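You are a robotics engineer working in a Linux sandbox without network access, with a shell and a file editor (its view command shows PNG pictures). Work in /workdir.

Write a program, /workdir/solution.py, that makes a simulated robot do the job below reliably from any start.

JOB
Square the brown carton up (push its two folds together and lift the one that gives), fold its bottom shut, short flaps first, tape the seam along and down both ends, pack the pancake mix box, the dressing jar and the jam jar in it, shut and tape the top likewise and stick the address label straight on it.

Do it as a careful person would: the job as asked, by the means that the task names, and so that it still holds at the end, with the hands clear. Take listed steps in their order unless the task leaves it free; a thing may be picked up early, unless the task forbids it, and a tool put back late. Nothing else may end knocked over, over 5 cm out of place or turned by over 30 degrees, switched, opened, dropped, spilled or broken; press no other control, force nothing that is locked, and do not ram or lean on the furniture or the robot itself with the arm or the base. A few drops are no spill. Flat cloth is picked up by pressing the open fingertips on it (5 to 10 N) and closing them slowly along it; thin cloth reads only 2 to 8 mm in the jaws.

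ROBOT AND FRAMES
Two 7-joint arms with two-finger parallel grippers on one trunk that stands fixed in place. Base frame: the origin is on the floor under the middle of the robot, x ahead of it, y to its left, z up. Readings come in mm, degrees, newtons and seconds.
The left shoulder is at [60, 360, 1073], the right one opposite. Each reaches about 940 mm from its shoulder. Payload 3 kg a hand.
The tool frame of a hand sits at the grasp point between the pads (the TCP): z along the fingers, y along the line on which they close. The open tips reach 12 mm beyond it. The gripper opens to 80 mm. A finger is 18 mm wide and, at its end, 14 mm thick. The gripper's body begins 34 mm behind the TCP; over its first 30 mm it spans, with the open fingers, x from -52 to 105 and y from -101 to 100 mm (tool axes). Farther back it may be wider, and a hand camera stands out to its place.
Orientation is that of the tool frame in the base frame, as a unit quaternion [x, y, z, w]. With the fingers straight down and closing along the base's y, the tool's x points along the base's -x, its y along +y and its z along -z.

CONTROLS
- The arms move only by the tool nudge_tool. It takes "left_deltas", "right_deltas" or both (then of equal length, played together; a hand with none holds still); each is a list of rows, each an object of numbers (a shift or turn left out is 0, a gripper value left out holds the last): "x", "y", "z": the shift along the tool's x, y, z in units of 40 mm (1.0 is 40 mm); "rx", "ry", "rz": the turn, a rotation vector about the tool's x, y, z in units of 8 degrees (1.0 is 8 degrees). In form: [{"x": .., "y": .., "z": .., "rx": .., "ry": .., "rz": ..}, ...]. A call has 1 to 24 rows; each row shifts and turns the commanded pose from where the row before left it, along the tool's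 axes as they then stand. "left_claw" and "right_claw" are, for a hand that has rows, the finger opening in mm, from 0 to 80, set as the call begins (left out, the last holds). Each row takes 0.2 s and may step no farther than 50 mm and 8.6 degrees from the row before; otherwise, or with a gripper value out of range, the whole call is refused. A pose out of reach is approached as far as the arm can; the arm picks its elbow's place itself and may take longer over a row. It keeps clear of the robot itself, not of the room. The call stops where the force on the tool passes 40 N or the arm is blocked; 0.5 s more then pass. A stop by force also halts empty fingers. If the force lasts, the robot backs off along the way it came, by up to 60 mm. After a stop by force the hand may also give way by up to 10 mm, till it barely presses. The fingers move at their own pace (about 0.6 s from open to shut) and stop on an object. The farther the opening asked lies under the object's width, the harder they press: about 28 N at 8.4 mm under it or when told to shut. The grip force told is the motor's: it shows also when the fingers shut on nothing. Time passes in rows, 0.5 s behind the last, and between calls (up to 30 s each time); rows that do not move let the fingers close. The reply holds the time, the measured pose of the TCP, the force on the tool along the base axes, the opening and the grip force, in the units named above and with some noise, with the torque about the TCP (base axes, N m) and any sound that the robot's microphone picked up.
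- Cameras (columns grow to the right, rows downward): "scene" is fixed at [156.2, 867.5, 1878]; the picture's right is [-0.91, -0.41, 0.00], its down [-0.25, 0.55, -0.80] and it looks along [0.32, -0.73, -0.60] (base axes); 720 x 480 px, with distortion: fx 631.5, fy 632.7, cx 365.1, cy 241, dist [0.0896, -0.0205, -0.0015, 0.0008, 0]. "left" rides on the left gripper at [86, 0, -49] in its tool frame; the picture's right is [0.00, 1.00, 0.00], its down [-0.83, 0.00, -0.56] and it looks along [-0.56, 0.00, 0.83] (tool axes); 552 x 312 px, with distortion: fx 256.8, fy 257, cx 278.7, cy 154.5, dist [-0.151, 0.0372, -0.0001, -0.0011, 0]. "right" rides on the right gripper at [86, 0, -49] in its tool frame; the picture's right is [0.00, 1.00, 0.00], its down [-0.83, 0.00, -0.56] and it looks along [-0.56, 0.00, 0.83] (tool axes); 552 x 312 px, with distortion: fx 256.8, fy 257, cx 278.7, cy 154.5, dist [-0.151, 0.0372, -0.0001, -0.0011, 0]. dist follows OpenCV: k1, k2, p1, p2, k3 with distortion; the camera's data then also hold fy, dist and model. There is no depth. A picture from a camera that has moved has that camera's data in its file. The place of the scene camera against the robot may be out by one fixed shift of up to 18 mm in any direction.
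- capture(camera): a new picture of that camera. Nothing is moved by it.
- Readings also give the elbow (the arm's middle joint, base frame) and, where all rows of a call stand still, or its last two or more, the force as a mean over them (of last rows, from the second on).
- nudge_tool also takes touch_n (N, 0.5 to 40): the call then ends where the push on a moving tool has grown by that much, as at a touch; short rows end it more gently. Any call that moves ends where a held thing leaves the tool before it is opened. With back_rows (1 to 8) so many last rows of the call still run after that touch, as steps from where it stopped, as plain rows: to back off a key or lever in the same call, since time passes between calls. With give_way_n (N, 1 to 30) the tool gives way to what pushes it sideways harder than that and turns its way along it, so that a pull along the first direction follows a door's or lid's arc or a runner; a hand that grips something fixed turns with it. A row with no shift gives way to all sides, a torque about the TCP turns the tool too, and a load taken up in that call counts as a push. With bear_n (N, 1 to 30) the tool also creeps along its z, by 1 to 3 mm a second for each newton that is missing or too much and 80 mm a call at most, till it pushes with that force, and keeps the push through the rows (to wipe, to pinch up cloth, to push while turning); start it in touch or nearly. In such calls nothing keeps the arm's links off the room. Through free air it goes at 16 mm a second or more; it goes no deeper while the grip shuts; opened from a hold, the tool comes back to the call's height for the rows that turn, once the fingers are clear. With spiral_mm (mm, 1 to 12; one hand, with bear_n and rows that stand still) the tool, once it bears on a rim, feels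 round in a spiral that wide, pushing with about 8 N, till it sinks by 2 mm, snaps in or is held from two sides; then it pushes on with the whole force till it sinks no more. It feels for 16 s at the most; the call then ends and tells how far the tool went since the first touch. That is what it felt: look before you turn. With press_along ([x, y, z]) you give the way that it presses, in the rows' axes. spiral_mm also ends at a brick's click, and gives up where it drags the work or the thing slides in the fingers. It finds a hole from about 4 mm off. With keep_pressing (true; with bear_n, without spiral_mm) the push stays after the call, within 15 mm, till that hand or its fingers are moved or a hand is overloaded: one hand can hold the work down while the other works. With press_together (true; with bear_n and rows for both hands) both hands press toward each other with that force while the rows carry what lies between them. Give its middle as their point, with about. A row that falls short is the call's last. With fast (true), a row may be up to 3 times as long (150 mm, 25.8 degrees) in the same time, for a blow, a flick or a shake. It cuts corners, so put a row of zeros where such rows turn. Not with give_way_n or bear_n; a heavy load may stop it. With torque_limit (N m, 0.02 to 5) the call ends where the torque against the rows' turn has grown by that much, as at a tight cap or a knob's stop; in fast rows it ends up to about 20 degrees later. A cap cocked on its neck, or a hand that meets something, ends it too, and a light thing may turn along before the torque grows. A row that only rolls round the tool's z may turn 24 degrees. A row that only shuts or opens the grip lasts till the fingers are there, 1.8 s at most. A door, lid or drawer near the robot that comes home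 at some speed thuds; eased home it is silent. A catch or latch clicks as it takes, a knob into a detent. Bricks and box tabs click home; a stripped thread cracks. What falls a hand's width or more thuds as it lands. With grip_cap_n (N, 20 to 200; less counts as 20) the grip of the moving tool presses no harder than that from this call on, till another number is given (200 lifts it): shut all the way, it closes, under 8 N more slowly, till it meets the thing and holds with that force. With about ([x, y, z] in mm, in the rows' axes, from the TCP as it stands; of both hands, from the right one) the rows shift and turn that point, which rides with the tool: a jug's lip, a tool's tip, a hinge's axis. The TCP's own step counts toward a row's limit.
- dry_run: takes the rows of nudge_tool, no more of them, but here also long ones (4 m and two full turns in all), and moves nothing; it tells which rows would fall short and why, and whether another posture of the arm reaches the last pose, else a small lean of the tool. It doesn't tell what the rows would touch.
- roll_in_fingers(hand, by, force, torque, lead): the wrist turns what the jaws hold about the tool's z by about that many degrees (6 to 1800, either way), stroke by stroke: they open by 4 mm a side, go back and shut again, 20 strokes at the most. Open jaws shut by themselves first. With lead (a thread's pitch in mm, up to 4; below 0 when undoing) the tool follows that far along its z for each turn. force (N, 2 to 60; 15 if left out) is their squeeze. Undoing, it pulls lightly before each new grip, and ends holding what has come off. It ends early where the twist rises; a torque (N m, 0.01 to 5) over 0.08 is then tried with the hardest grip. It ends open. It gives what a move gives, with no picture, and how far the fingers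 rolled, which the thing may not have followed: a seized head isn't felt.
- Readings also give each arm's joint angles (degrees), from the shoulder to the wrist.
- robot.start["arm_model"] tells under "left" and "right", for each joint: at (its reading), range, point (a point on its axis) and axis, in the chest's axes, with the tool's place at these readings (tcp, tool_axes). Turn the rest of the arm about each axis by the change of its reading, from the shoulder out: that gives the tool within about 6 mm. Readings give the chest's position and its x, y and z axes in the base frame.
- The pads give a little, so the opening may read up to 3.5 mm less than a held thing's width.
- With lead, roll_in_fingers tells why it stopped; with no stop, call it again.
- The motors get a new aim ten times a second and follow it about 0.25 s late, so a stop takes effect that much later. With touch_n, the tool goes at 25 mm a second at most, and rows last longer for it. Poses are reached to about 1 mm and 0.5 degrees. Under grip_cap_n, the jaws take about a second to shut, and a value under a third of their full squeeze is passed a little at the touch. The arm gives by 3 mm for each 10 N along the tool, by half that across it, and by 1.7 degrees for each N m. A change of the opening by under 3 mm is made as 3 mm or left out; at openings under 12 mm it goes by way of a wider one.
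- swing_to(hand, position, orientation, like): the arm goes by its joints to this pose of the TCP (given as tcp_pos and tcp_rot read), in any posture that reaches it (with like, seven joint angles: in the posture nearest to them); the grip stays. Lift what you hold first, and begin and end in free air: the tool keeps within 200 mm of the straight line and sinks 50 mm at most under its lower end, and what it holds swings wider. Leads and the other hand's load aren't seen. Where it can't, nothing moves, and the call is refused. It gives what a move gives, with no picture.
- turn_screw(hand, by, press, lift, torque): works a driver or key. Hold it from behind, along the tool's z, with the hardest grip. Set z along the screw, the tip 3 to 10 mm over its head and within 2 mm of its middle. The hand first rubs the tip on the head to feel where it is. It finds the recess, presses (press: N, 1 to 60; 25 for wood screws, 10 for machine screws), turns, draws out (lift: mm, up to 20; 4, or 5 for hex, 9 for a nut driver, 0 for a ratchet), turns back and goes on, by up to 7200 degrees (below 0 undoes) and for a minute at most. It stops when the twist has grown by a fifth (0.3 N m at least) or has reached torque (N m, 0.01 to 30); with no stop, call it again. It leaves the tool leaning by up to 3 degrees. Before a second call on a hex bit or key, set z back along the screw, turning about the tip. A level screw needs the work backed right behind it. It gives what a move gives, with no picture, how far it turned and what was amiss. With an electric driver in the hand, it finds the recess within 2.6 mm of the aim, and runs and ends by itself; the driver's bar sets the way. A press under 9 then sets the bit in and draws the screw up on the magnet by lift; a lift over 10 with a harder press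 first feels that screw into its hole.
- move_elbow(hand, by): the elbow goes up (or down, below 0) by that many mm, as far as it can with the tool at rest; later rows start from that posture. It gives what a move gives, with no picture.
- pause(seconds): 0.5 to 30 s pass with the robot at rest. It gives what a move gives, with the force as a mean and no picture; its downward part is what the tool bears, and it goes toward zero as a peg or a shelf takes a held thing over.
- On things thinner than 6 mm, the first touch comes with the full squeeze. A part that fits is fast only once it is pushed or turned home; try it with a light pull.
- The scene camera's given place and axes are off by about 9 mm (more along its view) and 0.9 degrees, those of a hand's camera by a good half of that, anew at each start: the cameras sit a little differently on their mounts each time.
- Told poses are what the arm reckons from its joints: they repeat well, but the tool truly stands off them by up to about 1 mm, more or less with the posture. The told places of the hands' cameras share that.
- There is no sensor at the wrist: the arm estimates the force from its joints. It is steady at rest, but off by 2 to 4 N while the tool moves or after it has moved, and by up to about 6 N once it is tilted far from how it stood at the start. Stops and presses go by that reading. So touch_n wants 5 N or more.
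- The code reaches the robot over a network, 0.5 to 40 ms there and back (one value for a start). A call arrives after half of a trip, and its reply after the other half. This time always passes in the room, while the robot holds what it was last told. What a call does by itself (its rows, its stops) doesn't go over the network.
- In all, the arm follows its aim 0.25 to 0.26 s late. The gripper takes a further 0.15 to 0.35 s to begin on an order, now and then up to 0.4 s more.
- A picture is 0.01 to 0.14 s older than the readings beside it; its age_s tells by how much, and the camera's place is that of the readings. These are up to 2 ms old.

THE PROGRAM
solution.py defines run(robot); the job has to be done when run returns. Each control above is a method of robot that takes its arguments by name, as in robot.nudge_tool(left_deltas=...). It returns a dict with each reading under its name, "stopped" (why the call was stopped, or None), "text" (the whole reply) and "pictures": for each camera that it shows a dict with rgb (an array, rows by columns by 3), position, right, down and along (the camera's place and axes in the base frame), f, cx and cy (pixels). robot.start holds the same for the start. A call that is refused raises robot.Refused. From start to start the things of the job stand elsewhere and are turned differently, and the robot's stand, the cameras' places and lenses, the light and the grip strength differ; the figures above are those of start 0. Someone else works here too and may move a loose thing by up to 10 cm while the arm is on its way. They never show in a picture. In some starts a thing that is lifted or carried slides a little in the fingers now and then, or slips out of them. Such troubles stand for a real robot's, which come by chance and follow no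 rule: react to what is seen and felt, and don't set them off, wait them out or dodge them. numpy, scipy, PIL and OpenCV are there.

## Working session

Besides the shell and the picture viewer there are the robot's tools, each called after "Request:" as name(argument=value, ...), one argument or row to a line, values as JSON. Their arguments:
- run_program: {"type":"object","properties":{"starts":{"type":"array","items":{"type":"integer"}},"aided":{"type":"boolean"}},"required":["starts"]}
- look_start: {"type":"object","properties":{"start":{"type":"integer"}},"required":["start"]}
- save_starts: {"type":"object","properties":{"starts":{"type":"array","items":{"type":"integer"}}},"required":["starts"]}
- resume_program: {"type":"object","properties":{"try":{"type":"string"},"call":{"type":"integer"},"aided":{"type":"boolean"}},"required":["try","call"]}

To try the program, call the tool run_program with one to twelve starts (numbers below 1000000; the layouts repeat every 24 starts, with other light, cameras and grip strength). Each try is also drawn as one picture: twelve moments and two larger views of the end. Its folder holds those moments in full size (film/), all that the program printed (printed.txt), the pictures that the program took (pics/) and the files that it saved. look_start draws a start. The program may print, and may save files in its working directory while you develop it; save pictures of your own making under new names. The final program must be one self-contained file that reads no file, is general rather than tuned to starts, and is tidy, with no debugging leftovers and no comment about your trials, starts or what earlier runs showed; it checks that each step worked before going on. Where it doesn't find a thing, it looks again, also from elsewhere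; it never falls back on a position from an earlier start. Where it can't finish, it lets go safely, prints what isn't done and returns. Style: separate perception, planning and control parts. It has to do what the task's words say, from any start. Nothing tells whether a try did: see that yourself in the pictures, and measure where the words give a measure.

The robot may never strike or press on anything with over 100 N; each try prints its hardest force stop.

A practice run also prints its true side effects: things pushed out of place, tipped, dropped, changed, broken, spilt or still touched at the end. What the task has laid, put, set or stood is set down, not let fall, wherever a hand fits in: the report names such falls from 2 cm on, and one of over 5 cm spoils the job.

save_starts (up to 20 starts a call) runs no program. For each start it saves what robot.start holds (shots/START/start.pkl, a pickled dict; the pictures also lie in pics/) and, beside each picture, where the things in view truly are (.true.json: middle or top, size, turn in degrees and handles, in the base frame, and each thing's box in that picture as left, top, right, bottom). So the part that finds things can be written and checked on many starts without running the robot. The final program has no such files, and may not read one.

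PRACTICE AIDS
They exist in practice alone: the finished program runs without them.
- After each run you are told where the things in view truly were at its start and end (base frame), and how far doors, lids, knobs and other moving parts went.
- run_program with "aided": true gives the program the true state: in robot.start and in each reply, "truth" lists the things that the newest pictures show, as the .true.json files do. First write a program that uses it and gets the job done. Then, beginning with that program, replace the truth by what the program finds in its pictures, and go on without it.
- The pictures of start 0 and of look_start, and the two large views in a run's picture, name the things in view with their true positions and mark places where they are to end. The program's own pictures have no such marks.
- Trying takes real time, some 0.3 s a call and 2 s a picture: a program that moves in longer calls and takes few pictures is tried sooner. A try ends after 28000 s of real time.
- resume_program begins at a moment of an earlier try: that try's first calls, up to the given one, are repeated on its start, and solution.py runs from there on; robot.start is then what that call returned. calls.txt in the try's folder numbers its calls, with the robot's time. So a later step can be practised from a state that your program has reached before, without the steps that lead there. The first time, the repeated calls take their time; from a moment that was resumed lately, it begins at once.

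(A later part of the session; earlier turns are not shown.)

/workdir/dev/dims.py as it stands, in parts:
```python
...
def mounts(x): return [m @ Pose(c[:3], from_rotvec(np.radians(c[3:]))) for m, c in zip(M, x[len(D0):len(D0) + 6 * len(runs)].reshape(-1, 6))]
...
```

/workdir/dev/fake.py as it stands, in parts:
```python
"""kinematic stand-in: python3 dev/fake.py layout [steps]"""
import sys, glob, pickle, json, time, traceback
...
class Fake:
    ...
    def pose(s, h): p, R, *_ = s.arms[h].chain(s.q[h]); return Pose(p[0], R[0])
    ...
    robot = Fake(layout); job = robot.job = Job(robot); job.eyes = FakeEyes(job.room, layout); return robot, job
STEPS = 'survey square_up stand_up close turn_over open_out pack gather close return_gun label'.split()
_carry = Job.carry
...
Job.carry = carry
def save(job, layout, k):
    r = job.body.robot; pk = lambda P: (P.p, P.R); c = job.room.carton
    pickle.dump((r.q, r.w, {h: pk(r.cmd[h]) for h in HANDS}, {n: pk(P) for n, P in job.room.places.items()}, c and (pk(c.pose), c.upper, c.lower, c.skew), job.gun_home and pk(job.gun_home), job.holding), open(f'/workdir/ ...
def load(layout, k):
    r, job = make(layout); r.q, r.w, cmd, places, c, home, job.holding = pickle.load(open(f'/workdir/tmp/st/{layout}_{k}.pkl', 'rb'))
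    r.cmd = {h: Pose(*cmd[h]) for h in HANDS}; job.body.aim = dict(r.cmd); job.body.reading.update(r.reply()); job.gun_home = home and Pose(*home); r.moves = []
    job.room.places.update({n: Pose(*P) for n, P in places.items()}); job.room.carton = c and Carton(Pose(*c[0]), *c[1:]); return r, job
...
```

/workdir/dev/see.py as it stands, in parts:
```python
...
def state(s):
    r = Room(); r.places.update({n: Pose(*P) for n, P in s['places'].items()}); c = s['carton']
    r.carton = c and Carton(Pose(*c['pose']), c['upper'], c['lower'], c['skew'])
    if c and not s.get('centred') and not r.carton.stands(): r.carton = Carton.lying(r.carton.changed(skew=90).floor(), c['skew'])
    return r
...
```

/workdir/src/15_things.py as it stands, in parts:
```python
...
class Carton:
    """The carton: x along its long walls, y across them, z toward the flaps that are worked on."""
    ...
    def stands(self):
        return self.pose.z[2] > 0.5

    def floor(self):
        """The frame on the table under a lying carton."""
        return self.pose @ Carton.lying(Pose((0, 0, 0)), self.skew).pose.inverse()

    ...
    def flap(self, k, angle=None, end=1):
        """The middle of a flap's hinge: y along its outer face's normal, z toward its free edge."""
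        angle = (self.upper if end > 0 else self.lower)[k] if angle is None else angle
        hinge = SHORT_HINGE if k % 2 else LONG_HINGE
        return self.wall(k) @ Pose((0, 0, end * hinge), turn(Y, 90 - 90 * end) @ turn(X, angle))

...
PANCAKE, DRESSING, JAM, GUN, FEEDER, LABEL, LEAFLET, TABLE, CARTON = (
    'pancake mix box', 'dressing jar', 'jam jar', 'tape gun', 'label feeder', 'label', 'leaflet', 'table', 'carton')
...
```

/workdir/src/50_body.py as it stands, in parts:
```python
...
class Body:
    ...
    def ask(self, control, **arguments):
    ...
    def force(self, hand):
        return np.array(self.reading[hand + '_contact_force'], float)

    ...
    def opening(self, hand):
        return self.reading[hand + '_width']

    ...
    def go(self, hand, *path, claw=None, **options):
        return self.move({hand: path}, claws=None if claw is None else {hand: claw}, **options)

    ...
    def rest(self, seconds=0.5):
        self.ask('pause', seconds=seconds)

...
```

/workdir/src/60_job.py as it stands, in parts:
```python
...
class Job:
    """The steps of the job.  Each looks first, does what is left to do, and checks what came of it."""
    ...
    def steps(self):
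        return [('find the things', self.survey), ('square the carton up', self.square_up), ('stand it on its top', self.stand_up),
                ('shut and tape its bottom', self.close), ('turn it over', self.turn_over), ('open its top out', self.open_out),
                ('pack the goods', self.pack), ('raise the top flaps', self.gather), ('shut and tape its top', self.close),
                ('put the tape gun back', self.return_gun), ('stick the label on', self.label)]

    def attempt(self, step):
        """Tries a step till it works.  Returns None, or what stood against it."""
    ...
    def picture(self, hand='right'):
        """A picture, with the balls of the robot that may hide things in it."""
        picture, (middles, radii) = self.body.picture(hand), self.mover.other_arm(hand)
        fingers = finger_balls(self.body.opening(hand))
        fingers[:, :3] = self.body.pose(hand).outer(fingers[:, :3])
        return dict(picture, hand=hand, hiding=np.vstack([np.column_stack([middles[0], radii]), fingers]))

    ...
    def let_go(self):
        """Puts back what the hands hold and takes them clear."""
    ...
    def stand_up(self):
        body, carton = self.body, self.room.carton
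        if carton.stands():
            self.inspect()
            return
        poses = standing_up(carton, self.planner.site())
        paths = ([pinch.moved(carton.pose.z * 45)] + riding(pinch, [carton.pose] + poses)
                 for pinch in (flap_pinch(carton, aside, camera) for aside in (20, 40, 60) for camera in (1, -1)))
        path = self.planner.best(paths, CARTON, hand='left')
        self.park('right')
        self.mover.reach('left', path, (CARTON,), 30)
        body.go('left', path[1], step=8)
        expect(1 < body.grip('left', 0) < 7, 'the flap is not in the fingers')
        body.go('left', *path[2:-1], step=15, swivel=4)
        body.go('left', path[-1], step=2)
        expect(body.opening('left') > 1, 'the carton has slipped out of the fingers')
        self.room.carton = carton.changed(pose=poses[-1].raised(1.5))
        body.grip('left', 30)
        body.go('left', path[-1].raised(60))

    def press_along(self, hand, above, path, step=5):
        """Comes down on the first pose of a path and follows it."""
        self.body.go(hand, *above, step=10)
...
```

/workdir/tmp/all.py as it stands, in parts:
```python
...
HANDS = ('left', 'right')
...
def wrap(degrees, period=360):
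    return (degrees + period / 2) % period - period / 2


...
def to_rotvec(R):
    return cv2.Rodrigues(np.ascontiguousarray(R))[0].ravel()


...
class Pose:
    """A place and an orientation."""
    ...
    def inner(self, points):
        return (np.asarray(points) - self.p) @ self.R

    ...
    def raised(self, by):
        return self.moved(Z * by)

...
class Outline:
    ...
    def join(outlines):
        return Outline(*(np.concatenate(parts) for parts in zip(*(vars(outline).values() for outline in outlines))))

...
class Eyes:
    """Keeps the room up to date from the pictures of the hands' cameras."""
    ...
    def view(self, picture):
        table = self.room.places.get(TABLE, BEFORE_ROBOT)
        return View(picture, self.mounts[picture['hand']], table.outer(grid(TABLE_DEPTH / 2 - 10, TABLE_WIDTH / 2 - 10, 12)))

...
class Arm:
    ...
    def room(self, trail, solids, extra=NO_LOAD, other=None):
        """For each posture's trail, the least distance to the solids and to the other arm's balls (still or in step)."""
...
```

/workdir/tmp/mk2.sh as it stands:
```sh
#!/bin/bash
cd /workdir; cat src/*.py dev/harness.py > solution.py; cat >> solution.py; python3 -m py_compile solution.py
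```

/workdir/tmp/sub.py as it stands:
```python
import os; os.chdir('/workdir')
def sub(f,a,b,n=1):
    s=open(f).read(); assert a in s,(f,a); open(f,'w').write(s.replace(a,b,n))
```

```bash
cd /workdir; python3 - <<'E'
exec(open('/workdir/tmp/sub.py').read())
f='dev/fake.py'
sub(f,"def save(job","""_take = Job.take
def take(job, hand, name, grasp, width, claw):
    _take(job, hand, name, grasp, width, claw); job.body.robot.w[hand] = width
Job.take = take
def save(job""")
f='src/60_job.py'
sub(f,"""        body.go('left', path[-1].raised(60))

""","""        body.go('left', path[-1].raised(60))
        self.inspect()

""")
E
cat > dev/harness.py <<'E'

import time, json, pickle, traceback
np.set_printoptions(precision=1, suppress=True, linewidth=200)
TRUE_NAMES = {GUN: 'red tape gun', LABEL: 'address label'}
pk = lambda P: P and (P.p, P.R)
def packed_room(room):
    c = room.carton
    return dict(places={k: pk(v) for k, v in room.places.items()}, centred=1, carton=c and dict(pose=pk(c.pose), upper=c.upper, lower=c.lower, skew=c.skew))
class Logger(Eyes):
    def attach(s, job):
        s.job, s.T, s.n, s.tally, s.calls = job, {}, 0, '', 0; b = job.body; ask = b.ask
        def asked(control, **k):
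            rep = ask(control, **k); s.calls += 1
            if rep.get('pictures'): s.T = {t['name']: t for t in rep.get('truth', [])}
            if rep['stopped'] and 'touch_n' not in k: print('    stopped', str(rep['stopped'])[:90])
            if 'thud' in rep['text']: print('    THUD t%.0f' % rep['clock'])
            return rep
        b.ask = asked
    def report(s, name, thing, views, shown, agreeing): s.tally += ' %s %d/%d' % (name[:4], agreeing.sum(), np.sum(shown))
    def keep(s, kind, name, views, prior):
        s.n += 1; j = s.job
        vs = [{**{k: v for k, v in view.items() if k != 'rgb'}, 'png': cv2.imencode('.png', view['rgb'])[1]} for view in views]
        pickle.dump(dict(kind=kind, name=name, views=vs, prior=prior, after=packed_room(s.room), truth=s.T, mount=pk(s.mounts['right']), home=pk(j.gun_home), holding=j.holding,
                         tool=pk(j.body.pose('right')), opening=j.body.opening('right'), clock=j.body.reading['clock']), open('look%03d.pkl' % s.n, 'wb'))
        out = '  %3d t%.0f' % (s.n, j.body.reading['clock']); return out
    def off(s, name):
        t, P = s.T.get(TRUE_NAMES.get(name, name)), s.room.places.get(name)
        if not t or not P: return ''
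        return 'err(%.1f %.1f %.1f)%s' % (*(P.p[:2] - t['centre'][:2]), 0 if 'jar' in name else wrap(P.yaw - t['yaw'], 90), ' TILT %s' % t['tilt'] if t['tilt'] else '')
    def carton_off(s):
        c = s.room.carton; F = [t for n, t in s.T.items() if n.endswith('flap') and 'pivot' in t]; W = [t for n, t in s.T.items() if n.endswith('wall')]
        if not F: return ''
        keys = [(k, e) for k in range(4) for e in (1, -1)]; H = np.array([c.flap(k, end=e).p for k, e in keys]); idx = [np.linalg.norm(H - t['pivot'], axis=1).argmin() for t in F]
        d = np.mean([H[i] - t['pivot'] for t, i in zip(F, idx)], axis=0); up = {keys[i][0]: t['now'] for t, i in zip(F, idx) if keys[i][1] > 0}
        return 'err%s true %s%s' % (d, ' '.join('%.0f' % up[k] if k in up else '-' for k in range(4)) if c.stands() else '', ' skew %.1f' % (180 - W[0]['now'] if 'back' in W[0]['name'] else W[0]['now']) if W else '')
    def survey(s, views):
        s.tally = ''; prior = packed_room(s.room); ok = Eyes.survey(s, views)
        print(s.keep('survey', None, views, prior) if not ok else ' ', 'survey', len(views), ok, s.tally); return ok
    def calibrate(s, views):
        s.tally = ''; prior = packed_room(s.room); Eyes.calibrate(s, views); m = s.mounts['right']
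        print(s.keep('calibrate', None, views, prior), len(views), s.tally, 'mount', m.p, np.degrees(to_rotvec(m.R)), *['%s %s %.0f' % (n[:4], P.p[:2], P.yaw) for n, P in s.room.places.items()])
    def moved(s, prior, but):
        return ' '.join('GLANCE %s %s' % (n, P.p[:2] - prior['places'][n][0][:2]) for n, P in s.room.places.items() if n != but and np.abs(P.p - prior['places'][n][0]).max() > 1)
    def locate(s, name, view, *a):
        s.tally = ''; prior = packed_room(s.room); ok = Eyes.locate(s, name, view, *a); P = s.room.places[name]; by = np.linalg.norm(P.p - prior['places'][name][0])
        print(s.keep('locate', name, [view], prior), view['hand'][0], '' if ok else 'MISS', s.tally, P.p[:2], round(P.yaw), s.off(name), 'BY %.0f' % by if by > 8 else '', s.moved(prior, name)); return ok
    def inspect(s, view):
        s.tally = ''; prior = packed_room(s.room); ok = Eyes.inspect(s, view); c = s.room.carton; P = c.pose if c.stands() else c.floor(); by = np.linalg.norm(c.pose.p - prior['carton']['pose'][0])
        print(s.keep('inspect', None, [view], prior), '' if ok else 'MISS', s.tally, P.p[:2], '%.1f' % P.yaw, np.round(c.upper).astype(int) if c.stands() else '', '%.1f' % c.skew, s.carton_off(), 'BY %.0f' % by if by > 8 else '', s.moved(prior, None)); return ok
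def dev_job(robot, resume=None):
    job = Job(robot); job.eyes = Logger(job.room); job.eyes.attach(job); b = job.body
    if resume:
        b.rest(); b.aim = {h: b.pose(h) for h in HANDS}; d = resume['after']; c = d['carton']
        job.room.places.update({n: Pose(*P) for n, P in d['places'].items()}); job.room.carton = Carton(Pose(*c['pose']), c['upper'], c['lower'], c['skew'])
        job.eyes.mounts['right'] = Pose(*resume['mount']); job.gun_home = resume['home'] and Pose(*resume['home']); job.holding = resume['holding']
    return job
def st(job, tag=''):
    b = job.body; print(tag, 't%.0f' % b.reading['clock'], *[f"{h[0].upper()} {b.pose(h).p} F{b.force(h)} w{b.opening(h)}" for h in HANDS])
def snap(job, tag):
    b = job.body; F = [b.force(h) for h in HANDS]; view = job.picture(); e = job.eyes; t = e.T.get('red tape gun' if 'right' in job.taken else 'address label')
    print(e.keep('snap', tag, [view], None), tag, *F, b.opening('right'), 'rips %d snaps %d' % (b.sounds.count('rip'), b.sounds.count('snap')), t and (b.pose('right').inner(t['centre']), t['tilt']))
def note(_, e):
    print('  TROUBLE', e, [(f.name, f.lineno) for f in traceback.extract_tb(e.__traceback__)[1:] if f.name not in ('go', 'move', 'expect')])
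def steps(job, first=0, last=99):
    for k, (task, step) in list(enumerate(job.steps()))[first:last + 1]:
        print('==', k, step.__name__, round(job.body.reading['clock']), 'call', job.eyes.calls)
        try: complaint = job.attempt(step)
        except Exception as e: complaint = traceback.format_exc()
        if complaint: print('FAIL', complaint); st(job); job.body.picture('scene'); return
    if last > 90: job.let_go(); print('DONE', round(job.body.reading['clock']))
E
cat tmp/state.py; OMP_NUM_THREADS=1 timeout 500 python3 dev/fake.py 19:3
```

```text
"""state.py lookfile -> python literal of its 'after' state"""
import pickle,sys,numpy as np
d=pickle.load(open(sys.argv[1],'rb'))['after']; r=lambda P:(np.round(P[0],1).tolist(),np.round(P[1],5).tolist())
c=d['carton']; print(repr(dict(places={n:r(P) for n,P in d['places'].items()},carton=dict(pose=r(c['pose']),upper=[float(a) for a in c['upper']],lower=list(c['lower']),skew=float(c['skew'])))).replace('[[','np.array([[').replace(']])',']]))'))
19:3 close     t 272 n110 cpu 21 swings 0 gap  -1 (26, 4) (11, 4) (113, 'jam j') (1, 'label') ([2049, 2040], [18, 20])
19 end 272 110
```

```bash
cd /workdir; python3 - <<'E'
exec(open('/workdir/tmp/sub.py').read())
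f='src/60_job.py'
sub(f,"""        return [('find the things', self.survey), ('square the carton up', self.square_up), ('stand it on its top', self.stand_up),
                ('shut and tape its bottom', self.close), ('turn it over', self.turn_over), ('open its top out', self.open_out),
                ('pack the goods', self.pack), ('raise the top flaps', self.gather), ('shut and tape its top', self.close),
                ('put the tape gun back', self.return_gun), ('stick the label on', self.label)]""",
"""        return [('find the things', self.survey), ('square the carton up', self.square_up), ('stand it on its top', self.stand_up),
                ('shut and tape its bottom', self.close), ('put the tape gun aside', self.return_gun), ('turn the carton over', self.turn_over),
                ('open its top out', self.open_out), ('pack the goods', self.pack), ('raise the top flaps', self.gather),
                ('shut and tape its top', self.close), ('put the tape gun back', self.return_gun), ('stick the label on', self.label)]""")
sub('dev/fake.py',"close turn_over","close return_gun turn_over")
open('tmp/state.py','w').write('''"""state.py lookfile -> python literal for dev_job(robot, resume=...)"""
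import pickle,sys,numpy as np
D=pickle.load(open(sys.argv[1],'rb')); d=D['after']; r=lambda P:P and (np.round(P[0],2).tolist(),np.round(P[1],6).tolist())
c=d['carton']; after=dict(places={n:r(P) for n,P in d['places'].items()},carton=dict(pose=r(c['pose']),upper=[float(a) for a in c['upper']],lower=list(c['lower']),skew=float(c['skew'])))
print(repr(dict(after=after,mount=r(D['mount']),home=r(D['home']),holding=D['holding'])).replace('[[','np.array([[').replace(']])',']]))'))
''')
E
OMP_NUM_THREADS=1 timeout 500 python3 dev/fake.py 19:3:99; tmp/mk2.sh <<'E'
def run(robot):
    steps(dev_job(robot))
E
```

```text
19:3 close     t 272 n110 cpu 22 swings 0 gap  -1 (26, 4) (11, 4) (113, 'jam j') (1, 'label') ([2049, 2040], [18, 20])
19:4 return_gun t 313 n129 cpu  5 swings 0 gap 429 (27, 4) (20, 4) (376, 'dress') (1, 'label') 
19:5 turn_over t 372 n152 cpu  4 swings 0 gap 175 (19, 4) (15, 1) (11, 'table') (23, 'table') 
19:6 open_out  t 482 n218 cpu  9 swings 3 gap  47 (21, 4) (15, 1) (24, 'panca') (30, 'dress') 
19:7 pack      t 605 n284 cpu  5 swings 1 gap  23 (27, 4) (19, 2) (376, 'dress') (12, 'dress') 
19:8 gather    t 634 n296 cpu  0 swings 0 gap 124 (27, 4) (44, 4) (83, 'table') (40, 'label') 
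19:9 close     t 906 n404 cpu 20 swings 1 gap  -1 (26, 2) (13, 4) (61, 'jam j') (1, 'label') ([2049, 2040], [18, 20])
19:10 return_gun t 947 n423 cpu  6 swings 0 gap 444 (27, 4) (19, 4) (416, 'table') (1, 'label') 
19:11 label     t1036 n472 cpu  4 swings 2 gap 294 (27, 4) (27, 6) (416, 'table') (33, 'label') 
19 end 1036 472 j j p p* d* j*
```

```bash
cd /workdir; python3 - <<'E'
exec(open('/workdir/tmp/sub.py').read())
sub('dev/harness.py',"TRUE_NAMES =","""_print = print
def print(*a):
    with open('log.txt', 'a') as f: _print(*a, file=f)
    if a and a[0] in ('FAIL', 'DONE'): _print(*a)
TRUE_NAMES =""")
E
tmp/mk2.sh <<'E'
def run(robot):
    steps(dev_job(robot))
E
```

```text
(no output)
```

Request:
run_program(
  starts=[3,7,11,15,18,20],
  aided=true,
)

```text
start 3: the program ran to its end; ended at 540 s after 236 calls; force stops 0; side effects: none; picture: runs/068_start3/film.png
truly, at the start (base frame, mm): pancake mix box middle [639.0, 30.0, 761.0], turned 61.0 degrees; brown carton inside top [621.0, -228.0, 818.0], turned -91.0 degrees; dressing jar middle [672.0, -77.0, 772.0], turned 80.0 degrees; jam jar middle [811.0, -58.0, 772.0], turned 18.0 degrees; address label middle [715.0, -578.0, 815.0], turned -97.0 degrees; brown carton back bottom flap middle [574.0, -377.0, 751.0], turned to 0.0 degrees (shut 90.0, open 0.0); brown carton right bottom flap middle [578.0, -407.0, 744.0], turned to -0.0 degrees (shut 90.0, open 0.0); brown carton right wall middle [663.0, -408.0, 744.0], turned to 2.0 degrees (shut 90.0, open 0.0); brown carton back wall middle [663.0, -378.0, 751.0], turned to 178.0 degrees (shut 90.0, open 0.0); label feeder middle [741.0, -581.0, 777.0], turned -97.0 degrees; brown carton front bottom flap middle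 [576.0, -227.0, 742.0], turned to 0.0 degrees (shut 90.0, open 0.0); brown carton right top flap middle [748.0, -409.0, 744.0], turned to -0.0 degrees (shut 90.0, open 0.0); brown carton back top flap middle [752.0, -379.0, 751.0], turned to 0.0 degrees (shut 90.0, open 0.0); brown carton left bottom flap middle [581.0, -197.0, 748.0], turned to 0.0 degrees (shut 90.0, open 0.0)
truly, at the end (base frame, mm): brown carton middle [512.0, -242.0, 866.0], turned -48.0 degrees; pancake mix box middle [752.0, 37.0, 761.0], turned 62.0 degrees; brown carton inside top [569.0, -191.0, 911.0], turned -48.0 degrees; dressing jar middle [677.0, 81.0, 772.0], turned 80.0 degrees; jam jar middle [811.0, -58.0, 772.0], turned 18.0 degrees; address label middle [715.0, -578.0, 815.0], turned -97.0 degrees; brown carton front bottom flap middle [530.0, -226.0, 947.0], turned to 39.7 degrees (shut 90.0, open 0.0); brown carton right bottom flap middle [616.0, -243.0, 915.0], turned to 87.6 degrees (shut 90.0, open 0.0); brown carton right wall middle [641.0, -272.0, 866.0], turned to 89.3 degrees (shut 90.0, open 0.0); brown carton front top flap middle [512.0, -242.0, 778.0], turned to 0.4 degrees (shut 90.0, open 0.0); brown carton back bottom flap middle [605.0, -162.0, 941.0], turned to 52.2 degrees (shut 90.0, open 0.0); brown carton left wall middle [499.0, -112.0, 866.0], turned to 89.3 degrees (shut 90.0, open 0.0); brown carton left bottom flap middle [524.0, -141.0, 915.0], turned to 86.7 degrees (shut 90.0, open 0.0); label feeder middle [741.0, -581.0, 777.0], turned -97.0 degrees; brown carton right top flap middle [641.0, -272.0, 782.0], turned to -0.0 degrees (shut 90.0, open 0.0)
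truly, parts that move: brown carton back bottom flap turns from 90 (shut) to 0 (open) degrees: 0 at the start, -5.8 to 90.4 on the way, 52.2 at the end; brown carton right bottom flap turns from 90 (shut) to 0 (open) degrees: -0 at the start, -0.1 to 106.8 on the way, 87.6 at the end; brown carton right wall turns from 90 (shut) to 0 (open) degrees: 2 at the start, 2 to 135 on the way, 89.3 at the end; brown carton back wall turns from 90 (shut) to 0 (open) degrees: 178 at the start, 45 to 178 on the way, 90.7 at the end; brown carton front bottom flap turns from 90 (shut) to 0 (open) degrees: 0 at the start, -1.6 to 79.9 on the way, 39.7 at the end; brown carton right top flap turns from 90 (shut) to 0 (open) degrees: -0 at the start, -0 to -0 on the way, -0 at the end; brown carton back top flap turns from 90 (shut) to 0 (open) degrees: 0 at the start, -1.1 to 4 on the way, 1 at the end; brown carton left bottom flap turns from 90 (shut) to 0 (open) degrees: 0 at the start, 0 to 107.5 on the way, 86.7 at the end
FAIL the right hand fell short

start 7: the program ran to its end; ended at 362 s after 174 calls; force stops 0; side effects: dressing jar gift broken; dressing jar gift was dropped, not set down; picture: runs/068_start7/film.png
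truly, at the start (base frame, mm): brown carton middle [707.0, -255.0, 742.0], turned -90.0 degrees; pancake mix box middle [638.0, 47.0, 761.0], turned -108.0 degrees; brown carton inside top [662.0, -255.0, 818.0], turned -90.0 degrees; dressing jar middle [617.0, -99.0, 772.0], turned -44.0 degrees; jam jar middle [784.0, 63.0, 772.0], turned 93.0 degrees; address label middle [687.0, -615.0, 815.0], turned -90.0 degrees; brown carton back bottom flap middle [618.0, -405.0, 751.0], turned to 0.0 degrees (shut 90.0, open 0.0); brown carton right bottom flap middle [622.0, -435.0, 744.0], turned to -0.0 degrees (shut 90.0, open 0.0); brown carton back wall middle [707.0, -405.0, 751.0], turned to 178.0 degrees (shut 90.0, open 0.0); brown carton front bottom flap middle [618.0, -255.0, 742.0], turned to 0.0 degrees (shut 90.0, open 0.0); brown carton left bottom flap middle [622.0, -225.0, 748.0], turned to 0.0 degrees (shut 90.0, open 0.0); brown carton left wall middle [707.0, -225.0, 748.0], turned to 2.0 degrees (shut 90.0, open 0.0); brown carton back top flap middle [796.0, -405.0, 751.0], turned to 0.0 degrees (shut 90.0, open 0.0); label feeder middle [713.0, -615.0, 777.0], turned -90.0 degrees; brown carton front top flap middle [796.0, -255.0, 742.0], turned to 0.0 degrees (shut 90.0, open 0.0); brown carton left top flap middle [792.0, -225.0, 748.0], turned to 0.0 degrees (shut 90.0, open 0.0)
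truly, at the end (base frame, mm): brown carton middle [636.0, -290.0, 866.0], turned 0.0 degrees; pancake mix box middle [591.0, 51.0, 761.0], turned -108.0 degrees; brown carton inside top [636.0, -214.0, 911.0], turned 0.0 degrees; dressing jar middle [1700.0, 8700.0, -59968.0], turned -42.0 degrees; jam jar middle [784.0, 63.0, 772.0], turned 93.0 degrees; address label middle [687.0, -615.0, 815.0], turned -90.0 degrees; brown carton front bottom flap middle [636.0, -290.0, 955.0], turned to 0.1 degrees (shut 90.0, open 0.0); brown carton left bottom flap middle [543.0, -214.0, 951.0], turned to 0.0 degrees (shut 90.0, open 0.0); brown carton left wall middle [543.0, -214.0, 866.0], turned to 79.4 degrees (shut 90.0, open 0.0); label feeder middle [713.0, -615.0, 777.0], turned -90.0 degrees; brown carton front top flap middle [636.0, -290.0, 778.0], turned to 0.6 degrees (shut 90.0, open 0.0)
truly, parts that move: brown carton back bottom flap turns from 90 (shut) to 0 (open) degrees: 0 at the start, -1.1 to 0.4 on the way, -0 at the end; brown carton right bottom flap turns from 90 (shut) to 0 (open) degrees: -0 at the start, -0 to -0 on the way, -0 at the end; brown carton back wall turns from 90 (shut) to 0 (open) degrees: 178 at the start, 45 to 178 on the way, 100.6 at the end; brown carton front bottom flap turns from 90 (shut) to 0 (open) degrees: 0 at the start, 0 to 0.1 on the way, 0.1 at the end; brown carton left bottom flap turns from 90 (shut) to 0 (open) degrees: 0 at the start, 0 to 0 on the way, 0 at the end; brown carton left wall turns from 90 (shut) to 0 (open) degrees: 2 at the start, 2 to 135 on the way, 79.4 at the end; brown carton back top flap turns from 90 (shut) to 0 (open) degrees: 0 at the start, -0.1 to 0 on the way, -0.1 at the end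; brown carton front top flap turns from 90 (shut) to 0 (open) degrees: 0 at the start, 0 to 0.6 on the way, 0.6 at the end
FAIL there is no room to take the tape gun

start 11: the program ran to its end; ended at 277 s after 107 calls; force stops 0; side effects: none; picture: runs/068_start11/film.png
truly, at the start (base frame, mm): brown carton middle [707.0, -255.0, 742.0], turned -90.0 degrees; pancake mix box middle [578.0, 11.0, 761.0], turned 94.0 degrees; brown carton inside top [662.0, -255.0, 818.0], turned -90.0 degrees; dressing jar middle [779.0, -50.0, 772.0], turned 37.0 degrees; jam jar middle [723.0, 80.0, 772.0], turned -146.0 degrees; address label middle [687.0, -615.0, 815.0], turned -90.0 degrees; brown carton back bottom flap middle [618.0, -405.0, 751.0], turned to 0.0 degrees (shut 90.0, open 0.0); brown carton right bottom flap middle [622.0, -435.0, 744.0], turned to -0.0 degrees (shut 90.0, open 0.0); brown carton front bottom flap middle [618.0, -255.0, 742.0], turned to 0.0 degrees (shut 90.0, open 0.0); brown carton left bottom flap middle [622.0, -225.0, 748.0], turned to 0.0 degrees (shut 90.0, open 0.0); brown carton back wall middle [707.0, -405.0, 751.0], turned to 178.0 degrees (shut 90.0, open 0.0); brown carton right wall middle [707.0, -435.0, 744.0], turned to 2.0 degrees (shut 90.0, open 0.0); brown carton left wall middle [707.0, -225.0, 748.0], turned to 2.0 degrees (shut 90.0, open 0.0)
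truly, at the end (base frame, mm): brown carton middle [635.0, -291.0, 866.0], turned 0.0 degrees; pancake mix box middle [578.0, 11.0, 761.0], turned 94.0 degrees; dressing jar middle [779.0, -50.0, 772.0], turned 37.0 degrees; jam jar middle [723.0, 80.0, 772.0], turned -146.0 degrees; address label middle [687.0, -615.0, 815.0], turned -90.0 degrees; brown carton front bottom flap middle [635.0, -291.0, 955.0], turned to 0.2 degrees (shut 90.0, open 0.0); brown carton left bottom flap middle [542.0, -215.0, 951.0], turned to 0.0 degrees (shut 90.0, open 0.0); brown carton left wall middle [542.0, -215.0, 866.0], turned to 79.1 degrees (shut 90.0, open 0.0); label feeder middle [713.0, -615.0, 777.0], turned -90.0 degrees; brown carton front top flap middle [635.0, -291.0, 778.0], turned to 0.5 degrees (shut 90.0, open 0.0)
truly, parts that move: brown carton back bottom flap turns from 90 (shut) to 0 (open) degrees: 0 at the start, -2 to 0.4 on the way, 0.3 at the end; brown carton right bottom flap turns from 90 (shut) to 0 (open) degrees: -0 at the start, -0 to -0 on the way, -0 at the end; brown carton front bottom flap turns from 90 (shut) to 0 (open) degrees: 0 at the start, 0 to 0.2 on the way, 0.2 at the end; brown carton left bottom flap turns from 90 (shut) to 0 (open) degrees: 0 at the start, 0 to 0 on the way, 0 at the end; brown carton back wall turns from 90 (shut) to 0 (open) degrees: 178 at the start, 45 to 178 on the way, 100.9 at the end; brown carton right wall turns from 90 (shut) to 0 (open) degrees: 2 at the start, 2 to 135 on the way, 79.1 at the end; brown carton left wall turns from 90 (shut) to 0 (open) degrees: 2 at the start, 2 to 135 on the way, 79.1 at the end; brown carton back top flap turns from 90 (shut) to 0 (open) degrees: 0 at the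 start, 0 to 0 on the way, -0 at the end
FAIL there is no room to take the tape gun

start 15: the program ran to its end; ended at 482 s after 205 calls; force stops 0; side effects: none; picture: runs/068_start15/film.png
truly, at the start (base frame, mm): brown carton middle [679.0, -294.0, 742.0], turned -80.0 degrees; pancake mix box middle [665.0, 43.0, 761.0], turned 87.0 degrees; brown carton inside top [635.0, -302.0, 818.0], turned -80.0 degrees; dressing jar middle [762.0, 36.0, 772.0], turned 27.0 degrees; jam jar middle [787.0, -50.0, 772.0], turned 74.0 degrees; address label middle [693.0, -642.0, 815.0], turned -106.0 degrees; brown carton back bottom flap middle [616.0, -457.0, 751.0], turned to 0.0 degrees (shut 90.0, open 0.0); brown carton right bottom flap middle [625.0, -486.0, 744.0], turned to -0.0 degrees (shut 90.0, open 0.0); brown carton front bottom flap middle [591.0, -309.0, 742.0], turned to 0.0 degrees (shut 90.0, open 0.0); brown carton left bottom flap middle [590.0, -279.0, 748.0], turned to 0.0 degrees (shut 90.0, open 0.0); brown carton back wall middle [703.0, -442.0, 751.0], turned to 178.0 degrees (shut 90.0, open 0.0); label feeder middle [718.0, -649.0, 777.0], turned -106.0 degrees; brown carton left wall middle [674.0, -265.0, 748.0], turned to 2.0 degrees (shut 90.0, open 0.0); leaflet middle [931.0, -157.0, 885.0], turned -94.0 degrees; brown carton back top flap middle [791.0, -428.0, 751.0], turned to 0.0 degrees (shut 90.0, open 0.0)
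truly, at the end (base frame, mm): brown carton middle [601.0, -292.0, 866.0], turned -4.0 degrees; pancake mix box middle [589.0, 34.0, 761.0], turned 87.0 degrees; brown carton inside top [607.0, -216.0, 911.0], turned -4.0 degrees; dressing jar middle [762.0, 36.0, 772.0], turned 27.0 degrees; jam jar middle [787.0, -50.0, 772.0], turned 74.0 degrees; address label middle [693.0, -642.0, 815.0], turned -106.0 degrees; brown carton front bottom flap middle [601.0, -293.0, 955.0], turned to -1.4 degrees (shut 90.0, open 0.0); brown carton left bottom flap middle [534.0, -211.0, 935.0], turned to 55.2 degrees (shut 90.0, open 0.0); brown carton left wall middle [503.0, -208.0, 866.0], turned to 87.7 degrees (shut 90.0, open 0.0); brown carton right bottom flap middle [685.0, -221.0, 934.0], turned to 56.4 degrees (shut 90.0, open 0.0); brown carton front top flap middle [601.0, -291.0, 778.0], turned to 1.9 degrees (shut 90.0, open 0.0); brown carton back bottom flap middle [619.0, -140.0, 955.0], turned to 1.2 degrees (shut 90.0, open 0.0)
truly, parts that move: brown carton back bottom flap turns from 90 (shut) to 0 (open) degrees: 0 at the start, -7.1 to 8.3 on the way, 1.2 at the end; brown carton right bottom flap turns from 90 (shut) to 0 (open) degrees: -0 at the start, -0 to 111.7 on the way, 56.4 at the end; brown carton front bottom flap turns from 90 (shut) to 0 (open) degrees: 0 at the start, -2.1 to 0.3 on the way, -1.4 at the end; brown carton left bottom flap turns from 90 (shut) to 0 (open) degrees: 0 at the start, 0 to 109.8 on the way, 55.2 at the end; brown carton back wall turns from 90 (shut) to 0 (open) degrees: 178 at the start, 45.6 to 178 on the way, 92.3 at the end; brown carton left wall turns from 90 (shut) to 0 (open) degrees: 2 at the start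, 2 to 134.4 on the way, 87.7 at the end; brown carton back top flap turns from 90 (shut) to 0 (open) degrees: 0 at the start, -1.1 to 1.4 on the way, -0.6 at the end; brown carton front top flap turns from 90 (shut) to 0 (open) degrees: 0 at the start, 0 to 2.4 on the way, 1.9 at the end
FAIL the left hand fell short

start 18: the program ran to its end; ended at 319 s after 140 calls; force stops 1, the hardest at 40 N; side effects: none; picture: runs/068_start18/film.png
truly, at the start (base frame, mm): brown carton middle [664.0, -209.0, 742.0], turned -78.0 degrees; pancake mix box middle [614.0, -4.0, 761.0], turned -79.0 degrees; brown carton inside top [620.0, -218.0, 818.0], turned -78.0 degrees; dressing jar middle [795.0, -48.0, 772.0], turned 93.0 degrees; jam jar middle [715.0, 15.0, 772.0], turned 140.0 degrees; address label middle [637.0, -576.0, 815.0], turned -97.0 degrees; brown carton back bottom flap middle [608.0, -374.0, 751.0], turned to 0.0 degrees (shut 90.0, open 0.0); brown carton right bottom flap middle [618.0, -402.0, 744.0], turned to -0.0 degrees (shut 90.0, open 0.0); brown carton front bottom flap middle [577.0, -227.0, 742.0], turned to 0.0 degrees (shut 90.0, open 0.0); brown carton left bottom flap middle [575.0, -197.0, 748.0], turned to 0.0 degrees (shut 90.0, open 0.0); brown carton back wall middle [695.0, -356.0, 751.0], turned to 178.0 degrees (shut 90.0, open 0.0); brown carton right wall middle [701.0, -385.0, 744.0], turned to 2.0 degrees (shut 90.0, open 0.0); brown carton left wall middle [658.0, -179.0, 748.0], turned to 2.0 degrees (shut 90.0, open 0.0); label feeder middle [663.0, -579.0, 777.0], turned -97.0 degrees; brown carton back top flap middle [782.0, -338.0, 751.0], turned to 0.0 degrees (shut 90.0, open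 0.0); brown carton right top flap middle [784.0, -368.0, 744.0], turned to -0.0 degrees (shut 90.0, open 0.0)
truly, at the end (base frame, mm): brown carton middle [637.0, -290.0, 866.0], turned 0.0 degrees; pancake mix box middle [577.0, 22.0, 761.0], turned -80.0 degrees; brown carton inside top [637.0, -213.0, 911.0], turned 0.0 degrees; dressing jar middle [776.0, 21.0, 772.0], turned 93.0 degrees; jam jar middle [715.0, 15.0, 772.0], turned 140.0 degrees; address label middle [637.0, -576.0, 815.0], turned -97.0 degrees; brown carton front bottom flap middle [637.0, -289.0, 955.0], turned to 0.1 degrees (shut 90.0, open 0.0); brown carton left bottom flap middle [543.0, -214.0, 951.0], turned to 0.0 degrees (shut 90.0, open 0.0); brown carton left wall middle [543.0, -214.0, 866.0], turned to 80.1 degrees (shut 90.0, open 0.0); label feeder middle [663.0, -579.0, 777.0], turned -97.0 degrees; brown carton front top flap middle [637.0, -289.0, 778.0], turned to 0.5 degrees (shut 90.0, open 0.0)
truly, parts that move: brown carton back bottom flap turns from 90 (shut) to 0 (open) degrees: 0 at the start, -1.2 to 0.3 on the way, -0 at the end; brown carton right bottom flap turns from 90 (shut) to 0 (open) degrees: -0 at the start, -0 to -0 on the way, -0 at the end; brown carton front bottom flap turns from 90 (shut) to 0 (open) degrees: 0 at the start, 0 to 0.2 on the way, 0.1 at the end; brown carton left bottom flap turns from 90 (shut) to 0 (open) degrees: 0 at the start, 0 to 0 on the way, 0 at the end; brown carton back wall turns from 90 (shut) to 0 (open) degrees: 178 at the start, 45 to 178 on the way, 99.9 at the end; brown carton right wall turns from 90 (shut) to 0 (open) degrees: 2 at the start, 2 to 135 on the way, 80.1 at the end; brown carton left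 wall turns from 90 (shut) to 0 (open) degrees: 2 at the start, 2 to 135 on the way, 80.1 at the end; brown carton back top flap turns from 90 (shut) to 0 (open) degrees: 0 at the start, 0 to 0 on the way, 0 at the end
FAIL there is no room to take the tape gun

start 20: the program ran to its end; ended at 538 s after 224 calls; force stops 1, the hardest at 47 N; side effects: none; picture: runs/068_start20/film.png
truly, at the start (base frame, mm): brown carton middle [665.0, -221.0, 742.0], turned -81.0 degrees; pancake mix box middle [663.0, -49.0, 761.0], turned 3.0 degrees; brown carton inside top [621.0, -227.0, 818.0], turned -81.0 degrees; dressing jar middle [641.0, 65.0, 772.0], turned -3.0 degrees; jam jar middle [833.0, 58.0, 772.0], turned -115.0 degrees; address label middle [731.0, -588.0, 815.0], turned -119.0 degrees; brown carton back bottom flap middle [600.0, -382.0, 751.0], turned to 0.0 degrees (shut 90.0, open 0.0); brown carton front bottom flap middle [578.0, -234.0, 742.0], turned to 0.0 degrees (shut 90.0, open 0.0); brown carton left bottom flap middle [577.0, -204.0, 748.0], turned to 0.0 degrees (shut 90.0, open 0.0); brown carton back wall middle [688.0, -369.0, 751.0], turned to 178.0 degrees (shut 90.0, open 0.0); brown carton left wall middle [661.0, -191.0, 748.0], turned to 2.0 degrees (shut 90.0, open 0.0); brown carton back top flap middle [776.0, -356.0, 751.0], turned to 0.0 degrees (shut 90.0, open 0.0); brown carton front top flap middle [753.0, -207.0, 742.0], turned to 0.0 degrees (shut 90.0, open 0.0); brown carton left top flap middle [745.0, -178.0, 748.0], turned to 0.0 degrees (shut 90.0, open 0.0)
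truly, at the end (base frame, mm): brown carton middle [696.0, -286.0, 866.0], turned -5.0 degrees; pancake mix box middle [736.0, 23.0, 761.0], turned 93.0 degrees; dressing jar middle [641.0, 65.0, 772.0], turned -3.0 degrees; jam jar middle [833.0, 58.0, 772.0], turned -115.0 degrees; address label middle [731.0, -588.0, 815.0], turned -119.0 degrees; brown carton front bottom flap middle [698.0, -262.0, 947.0], turned to 39.2 degrees (shut 90.0, open 0.0); brown carton left bottom flap middle [636.0, -205.0, 915.0], turned to 87.7 degrees (shut 90.0, open 0.0); brown carton left wall middle [598.0, -200.0, 866.0], turned to 88.3 degrees (shut 90.0, open 0.0)
truly, parts that move: brown carton back bottom flap turns from 90 (shut) to 0 (open) degrees: 0 at the start, -4.2 to 90.4 on the way, 52.5 at the end; brown carton front bottom flap turns from 90 (shut) to 0 (open) degrees: 0 at the start, -1.5 to 75.3 on the way, 39.2 at the end; brown carton left bottom flap turns from 90 (shut) to 0 (open) degrees: 0 at the start, 0 to 111.4 on the way, 87.7 at the end; brown carton back wall turns from 90 (shut) to 0 (open) degrees: 178 at the start, 45.8 to 178 on the way, 91.7 at the end; brown carton left wall turns from 90 (shut) to 0 (open) degrees: 2 at the start, 2 to 134.2 on the way, 88.3 at the end; brown carton back top flap turns from 90 (shut) to 0 (open) degrees: 0 at the start, -1.3 to 10.9 on the way, 1.1 at the end; brown carton front top flap turns from 90 (shut) to 0 (open) degrees: 0 at the start, -3 to 2.9 on the way, 0.2 at the end; brown carton left top flap turns from 90 (shut) to 0 (open) degrees: 0 at the start, 0 to 0 on the way, -0 at the end
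FAIL the flaps are not shut
```

```bash
cd /workdir; cut -c1-200 runs/068_start7/log.txt; echo; cut -c1-200 runs/068_start3/log.txt
```

```text
== 0 survey 0 call 0
  survey 3 True  tabl 50/99 leaf 85/102 labe 84/84 tape 169/172 panc 58/72 dres 32/33 jam  26/30 cart 657/789
    1 t32 6  all 2049/2547 mount [0.2 1.  2.5] [-0.2 -0.4 -0.1] tabl [ 668.2 -329.9] 1 leaf [ 973.1 -118.9] 0 labe [ 714.4 -613.4] -0 tape [ 918.3 -605.4] 90 panc [639.2  47.1] 72 dres [618.4 -98.7] 1
== 1 square_up 32 call 14
    2 t37 r MISS  panc 8/36 [639.2  47.1] 72 err(1.2 0.1 0.4)  
    3 t39 r MISS  panc 8/36 [639.2  47.1] 72 err(1.2 0.1 0.4)  
    4 t41 r MISS  panc 11/36 [639.2  47.1] 72 err(1.2 0.1 0.4)  
    5 t44 r MISS  panc 9/36 [639.2  47.1] 72 err(1.2 0.1 0.4)  
    6 t48 r   panc 36/36 [639.3  47.8] 72 err(1.3 0.8 0.4)  
    7 t52 r   panc 28/36 [638.7  47.2] 72 err(0.7 0.2 0.4)  
    8 t69 r   dres 17/17 [617.5 -98. ] 1 err(0.5 1.0 0.0)  
    9 t72 r   dres 18/18 [618.2 -98.2] 1 err(1.2 0.8 0.0)  
    stopped stopped in row 1 (right hand): the held thing left the tool; the commanded pose is now the
  TROUBLE stopped in row 1 (right hand): the held thing left the tool; the commanded pose is now the measured one []
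   10 t90 r   dres 17/17 [ 618.7 -100.1] 1 err(1.7 0.9 0.0)  
   11 t92 r   dres 17/17 [618.8 -99.8] 1 err(1.8 1.2 0.0)  
   12 t95 r   dres 19/19 [618.5 -99.7] 1 err(1.5 1.3 0.0)  
   13 t122   cart 236/318 [ 672.2 -215.9] -9.3  2.0 err[ 0.7  0.7 -0.2] true  skew 2.0  
   14 t124   cart 244/317 [ 672.1 -215.9] -9.3  2.0 err[ 0.6  0.6 -0.2] true  skew 2.0  
   15 t186   cart 316/371 [ 627.2 -325.6] 0.2  79.5 err[-0.1  1.9 -0.3] true  skew 80.3 BY 14 
== 2 stand_up 186 call 100
   16 t247   cart 237/387 [ 652.4 -211.1] -2.3 [-1  2  2 -3] 81.8 err[ 2.9  4.  -0.4] true 0 -0 -0 0 skew 79.4  
== 3 close 247 call 116
   17 t271 r   tape 86/86 [ 918.3 -606. ] 90 err(1.3 -0.0 -0.3)  
   18 t276 r   tape 86/86 [ 918.3 -606.1] 90 err(1.3 -0.1 -0.3)  
  TROUBLE there is no room to take the tape gun [('close', 2046), ('stage_gun', 2118), ('slide_gun', 2106), ('approach', 1785), ('<lambda>', 2106), ('gun_fetching', 1513)]
   19 t302 r   tape 86/86 [ 918.4 -606. ] 90 err(1.4 -0.0 -0.3)  
   20 t310 r   tape 86/86 [ 918.4 -605.9] 90 err(1.4 0.1 -0.2)  
  TROUBLE there is no room to take the tape gun [('close', 2046), ('stage_gun', 2118), ('slide_gun', 2106), ('approach', 1785), ('<lambda>', 2106), ('gun_fetching', 1513)]
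   21 t337 r   tape 86/86 [ 918.2 -605.8] 90 err(1.2 0.2 -0.3)  
   22 t343 r   tape 86/86 [ 918.3 -605.7] 90 err(1.3 0.3 -0.3)  
  TROUBLE there is no room to take the tape gun [('close', 2046), ('stage_gun', 2118), ('slide_gun', 2106), ('approach', 1785), ('<lambda>', 2106), ('gun_fetching', 1513)]
FAIL there is no room to take the tape gun
 t362 L [ 401.9  230.7 1101. ] F[ 0.6 -0.1  0.7] w30.0 R [ 430.8 -520.2 1101.6] F[ 0.6 -0.2 -1.2] w80.0

== 0 survey 0 call 0
  survey 3 True  tabl 47/129 leaf 75/105 labe 76/84 tape 171/175 panc 41/72 dres 22/31 jam  22/30 cart 580/755
    1 t35 7  all 2269/2897 mount [ 4.1 -1.   2.1] [ 0.1 -0.2  0.6] tabl [ 791.1 -330.5] 0 leaf [962.6 -93.2] 2 labe [ 738.8 -581.1] -7 tape [ 925.4 -597.5] 95 panc [638.6  29.6] 61 dres [670.9 -77.9] 
== 1 square_up 35 call 15
    2 t41 r   panc 27/36 [638.   29.2] 61 err(-1.0 -0.8 0.2)  
    3 t45 r   panc 36/36 [638.   30.1] 61 err(-1.0 0.1 0.1)  
  TROUBLE the fingers met something beside the pancake mix box [('take', 1822)]
    4 t62 r   panc 36/36 [696.5  16.5] 62 err(-1.5 -0.5 -0.2) BY 60 
    5 t63 r   panc 24/36 [696.3  16.5] 62 err(-1.7 -0.5 -0.4)  
    6 t74 l   panc 22/36 [694.5  13.6] 62 err(-3.5 -3.4 -0.2)  
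    7 t96 r   dres 17/17 [670.8 -77.8] 0 err(-1.2 -0.8 0.0)  
    8 t100 r   dres 18/18 [671.2 -77.5] 0 err(-0.8 -0.5 0.0)  
    9 t126   cart 219/300 [ 629.  -186.1] -1.2  2.0 err[-1.6 -0.9 -0.1] true  skew 2.0  
   10 t128   cart 210/299 [ 628.8 -185.9] -1.2  2.0 err[-1.8 -0.7 -0.1] true  skew 2.0  
   11 t189   cart 307/372 [ 628.5 -329. ] 0.4  80.2 err[-1.8 -0.1 -0.3] true  skew 80.8 BY 17 
== 2 stand_up 189 call 92
   12 t247   cart 224/370 [ 647.  -214.7] -0.3 [-1  0 -1  0] 79.7 err[ 0.5  1.7 -0.4] true 0 -0 -0 0 skew 79.3  
== 3 close 247 call 106
   13 t270 r   tape 86/86 [ 926.1 -597.8] 95 err(-1.9 -0.8 -0.0)  
   14 t276 r   tape 86/86 [ 925.8 -597.9] 95 err(-2.2 -0.9 -0.1)  
   15 t292 r   tape 53/103 [ 927.5 -598.7] 95 err(-0.5 -1.7 -0.4)  
  TROUBLE the tape gun is not to be seen [('close', 2046), ('stage_gun', 2116), ('find', 1766)]
   16 t355 r   tape 57/86 [ 831.  -440.9] 98 err(0.0 0.1 -0.0)  
   17 t360   cart 199/308 [ 633.  -180.6] -3.8 [ 4  1 -1 -1] 76.7 err[-1.3 -1.  -0.5] true 0 -0 -0 0 skew 76.0 BY 37 
   18 t397   cart 166/304 [ 629.2 -166. ] -5.5 [-2 46  0  7] 80.1 err[-9.2  2.5 -0.4] true 0 54 -1 0 skew 87.2 BY 15 
   19 t430   cart 158/283 [ 627.8 -172.5] -0.7 [-1 52  0 54] 82.9 err[-1.   0.7 -0.4] true -2 54 -1 54 skew 87.3  
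  TROUBLE the right hand finds no way there [('close', 2049), ('fold_long_flaps', 2038), ('ride_flap', 2008), ('reach', 1655)]
   20 t486 r   tape 58/86 [ 830.8 -440.8] 98 err(-0.2 0.2 -0.1)  
   21 t492   cart 218/249 [ 601.1 -188.3] -24.3 [-1 92 50 88] 87.1 err[-0.9 -0.9 -0.4] true -1 89 50 85 skew 87.4 BY 31 
  TROUBLE the right hand fell short [('close', 2049), ('fold_long_flaps', 2038), ('ride_flap', 2009), ('press_along', 2005)]
FAIL the right hand fell short
 t540 L [ 398.9  229.9 1100.4] F[ 3.2 -0.7 -2.1] w30.0 R [ 430.5 -519.5 1087.8] F[-1.2  0.8 -0.2] w30.0
```

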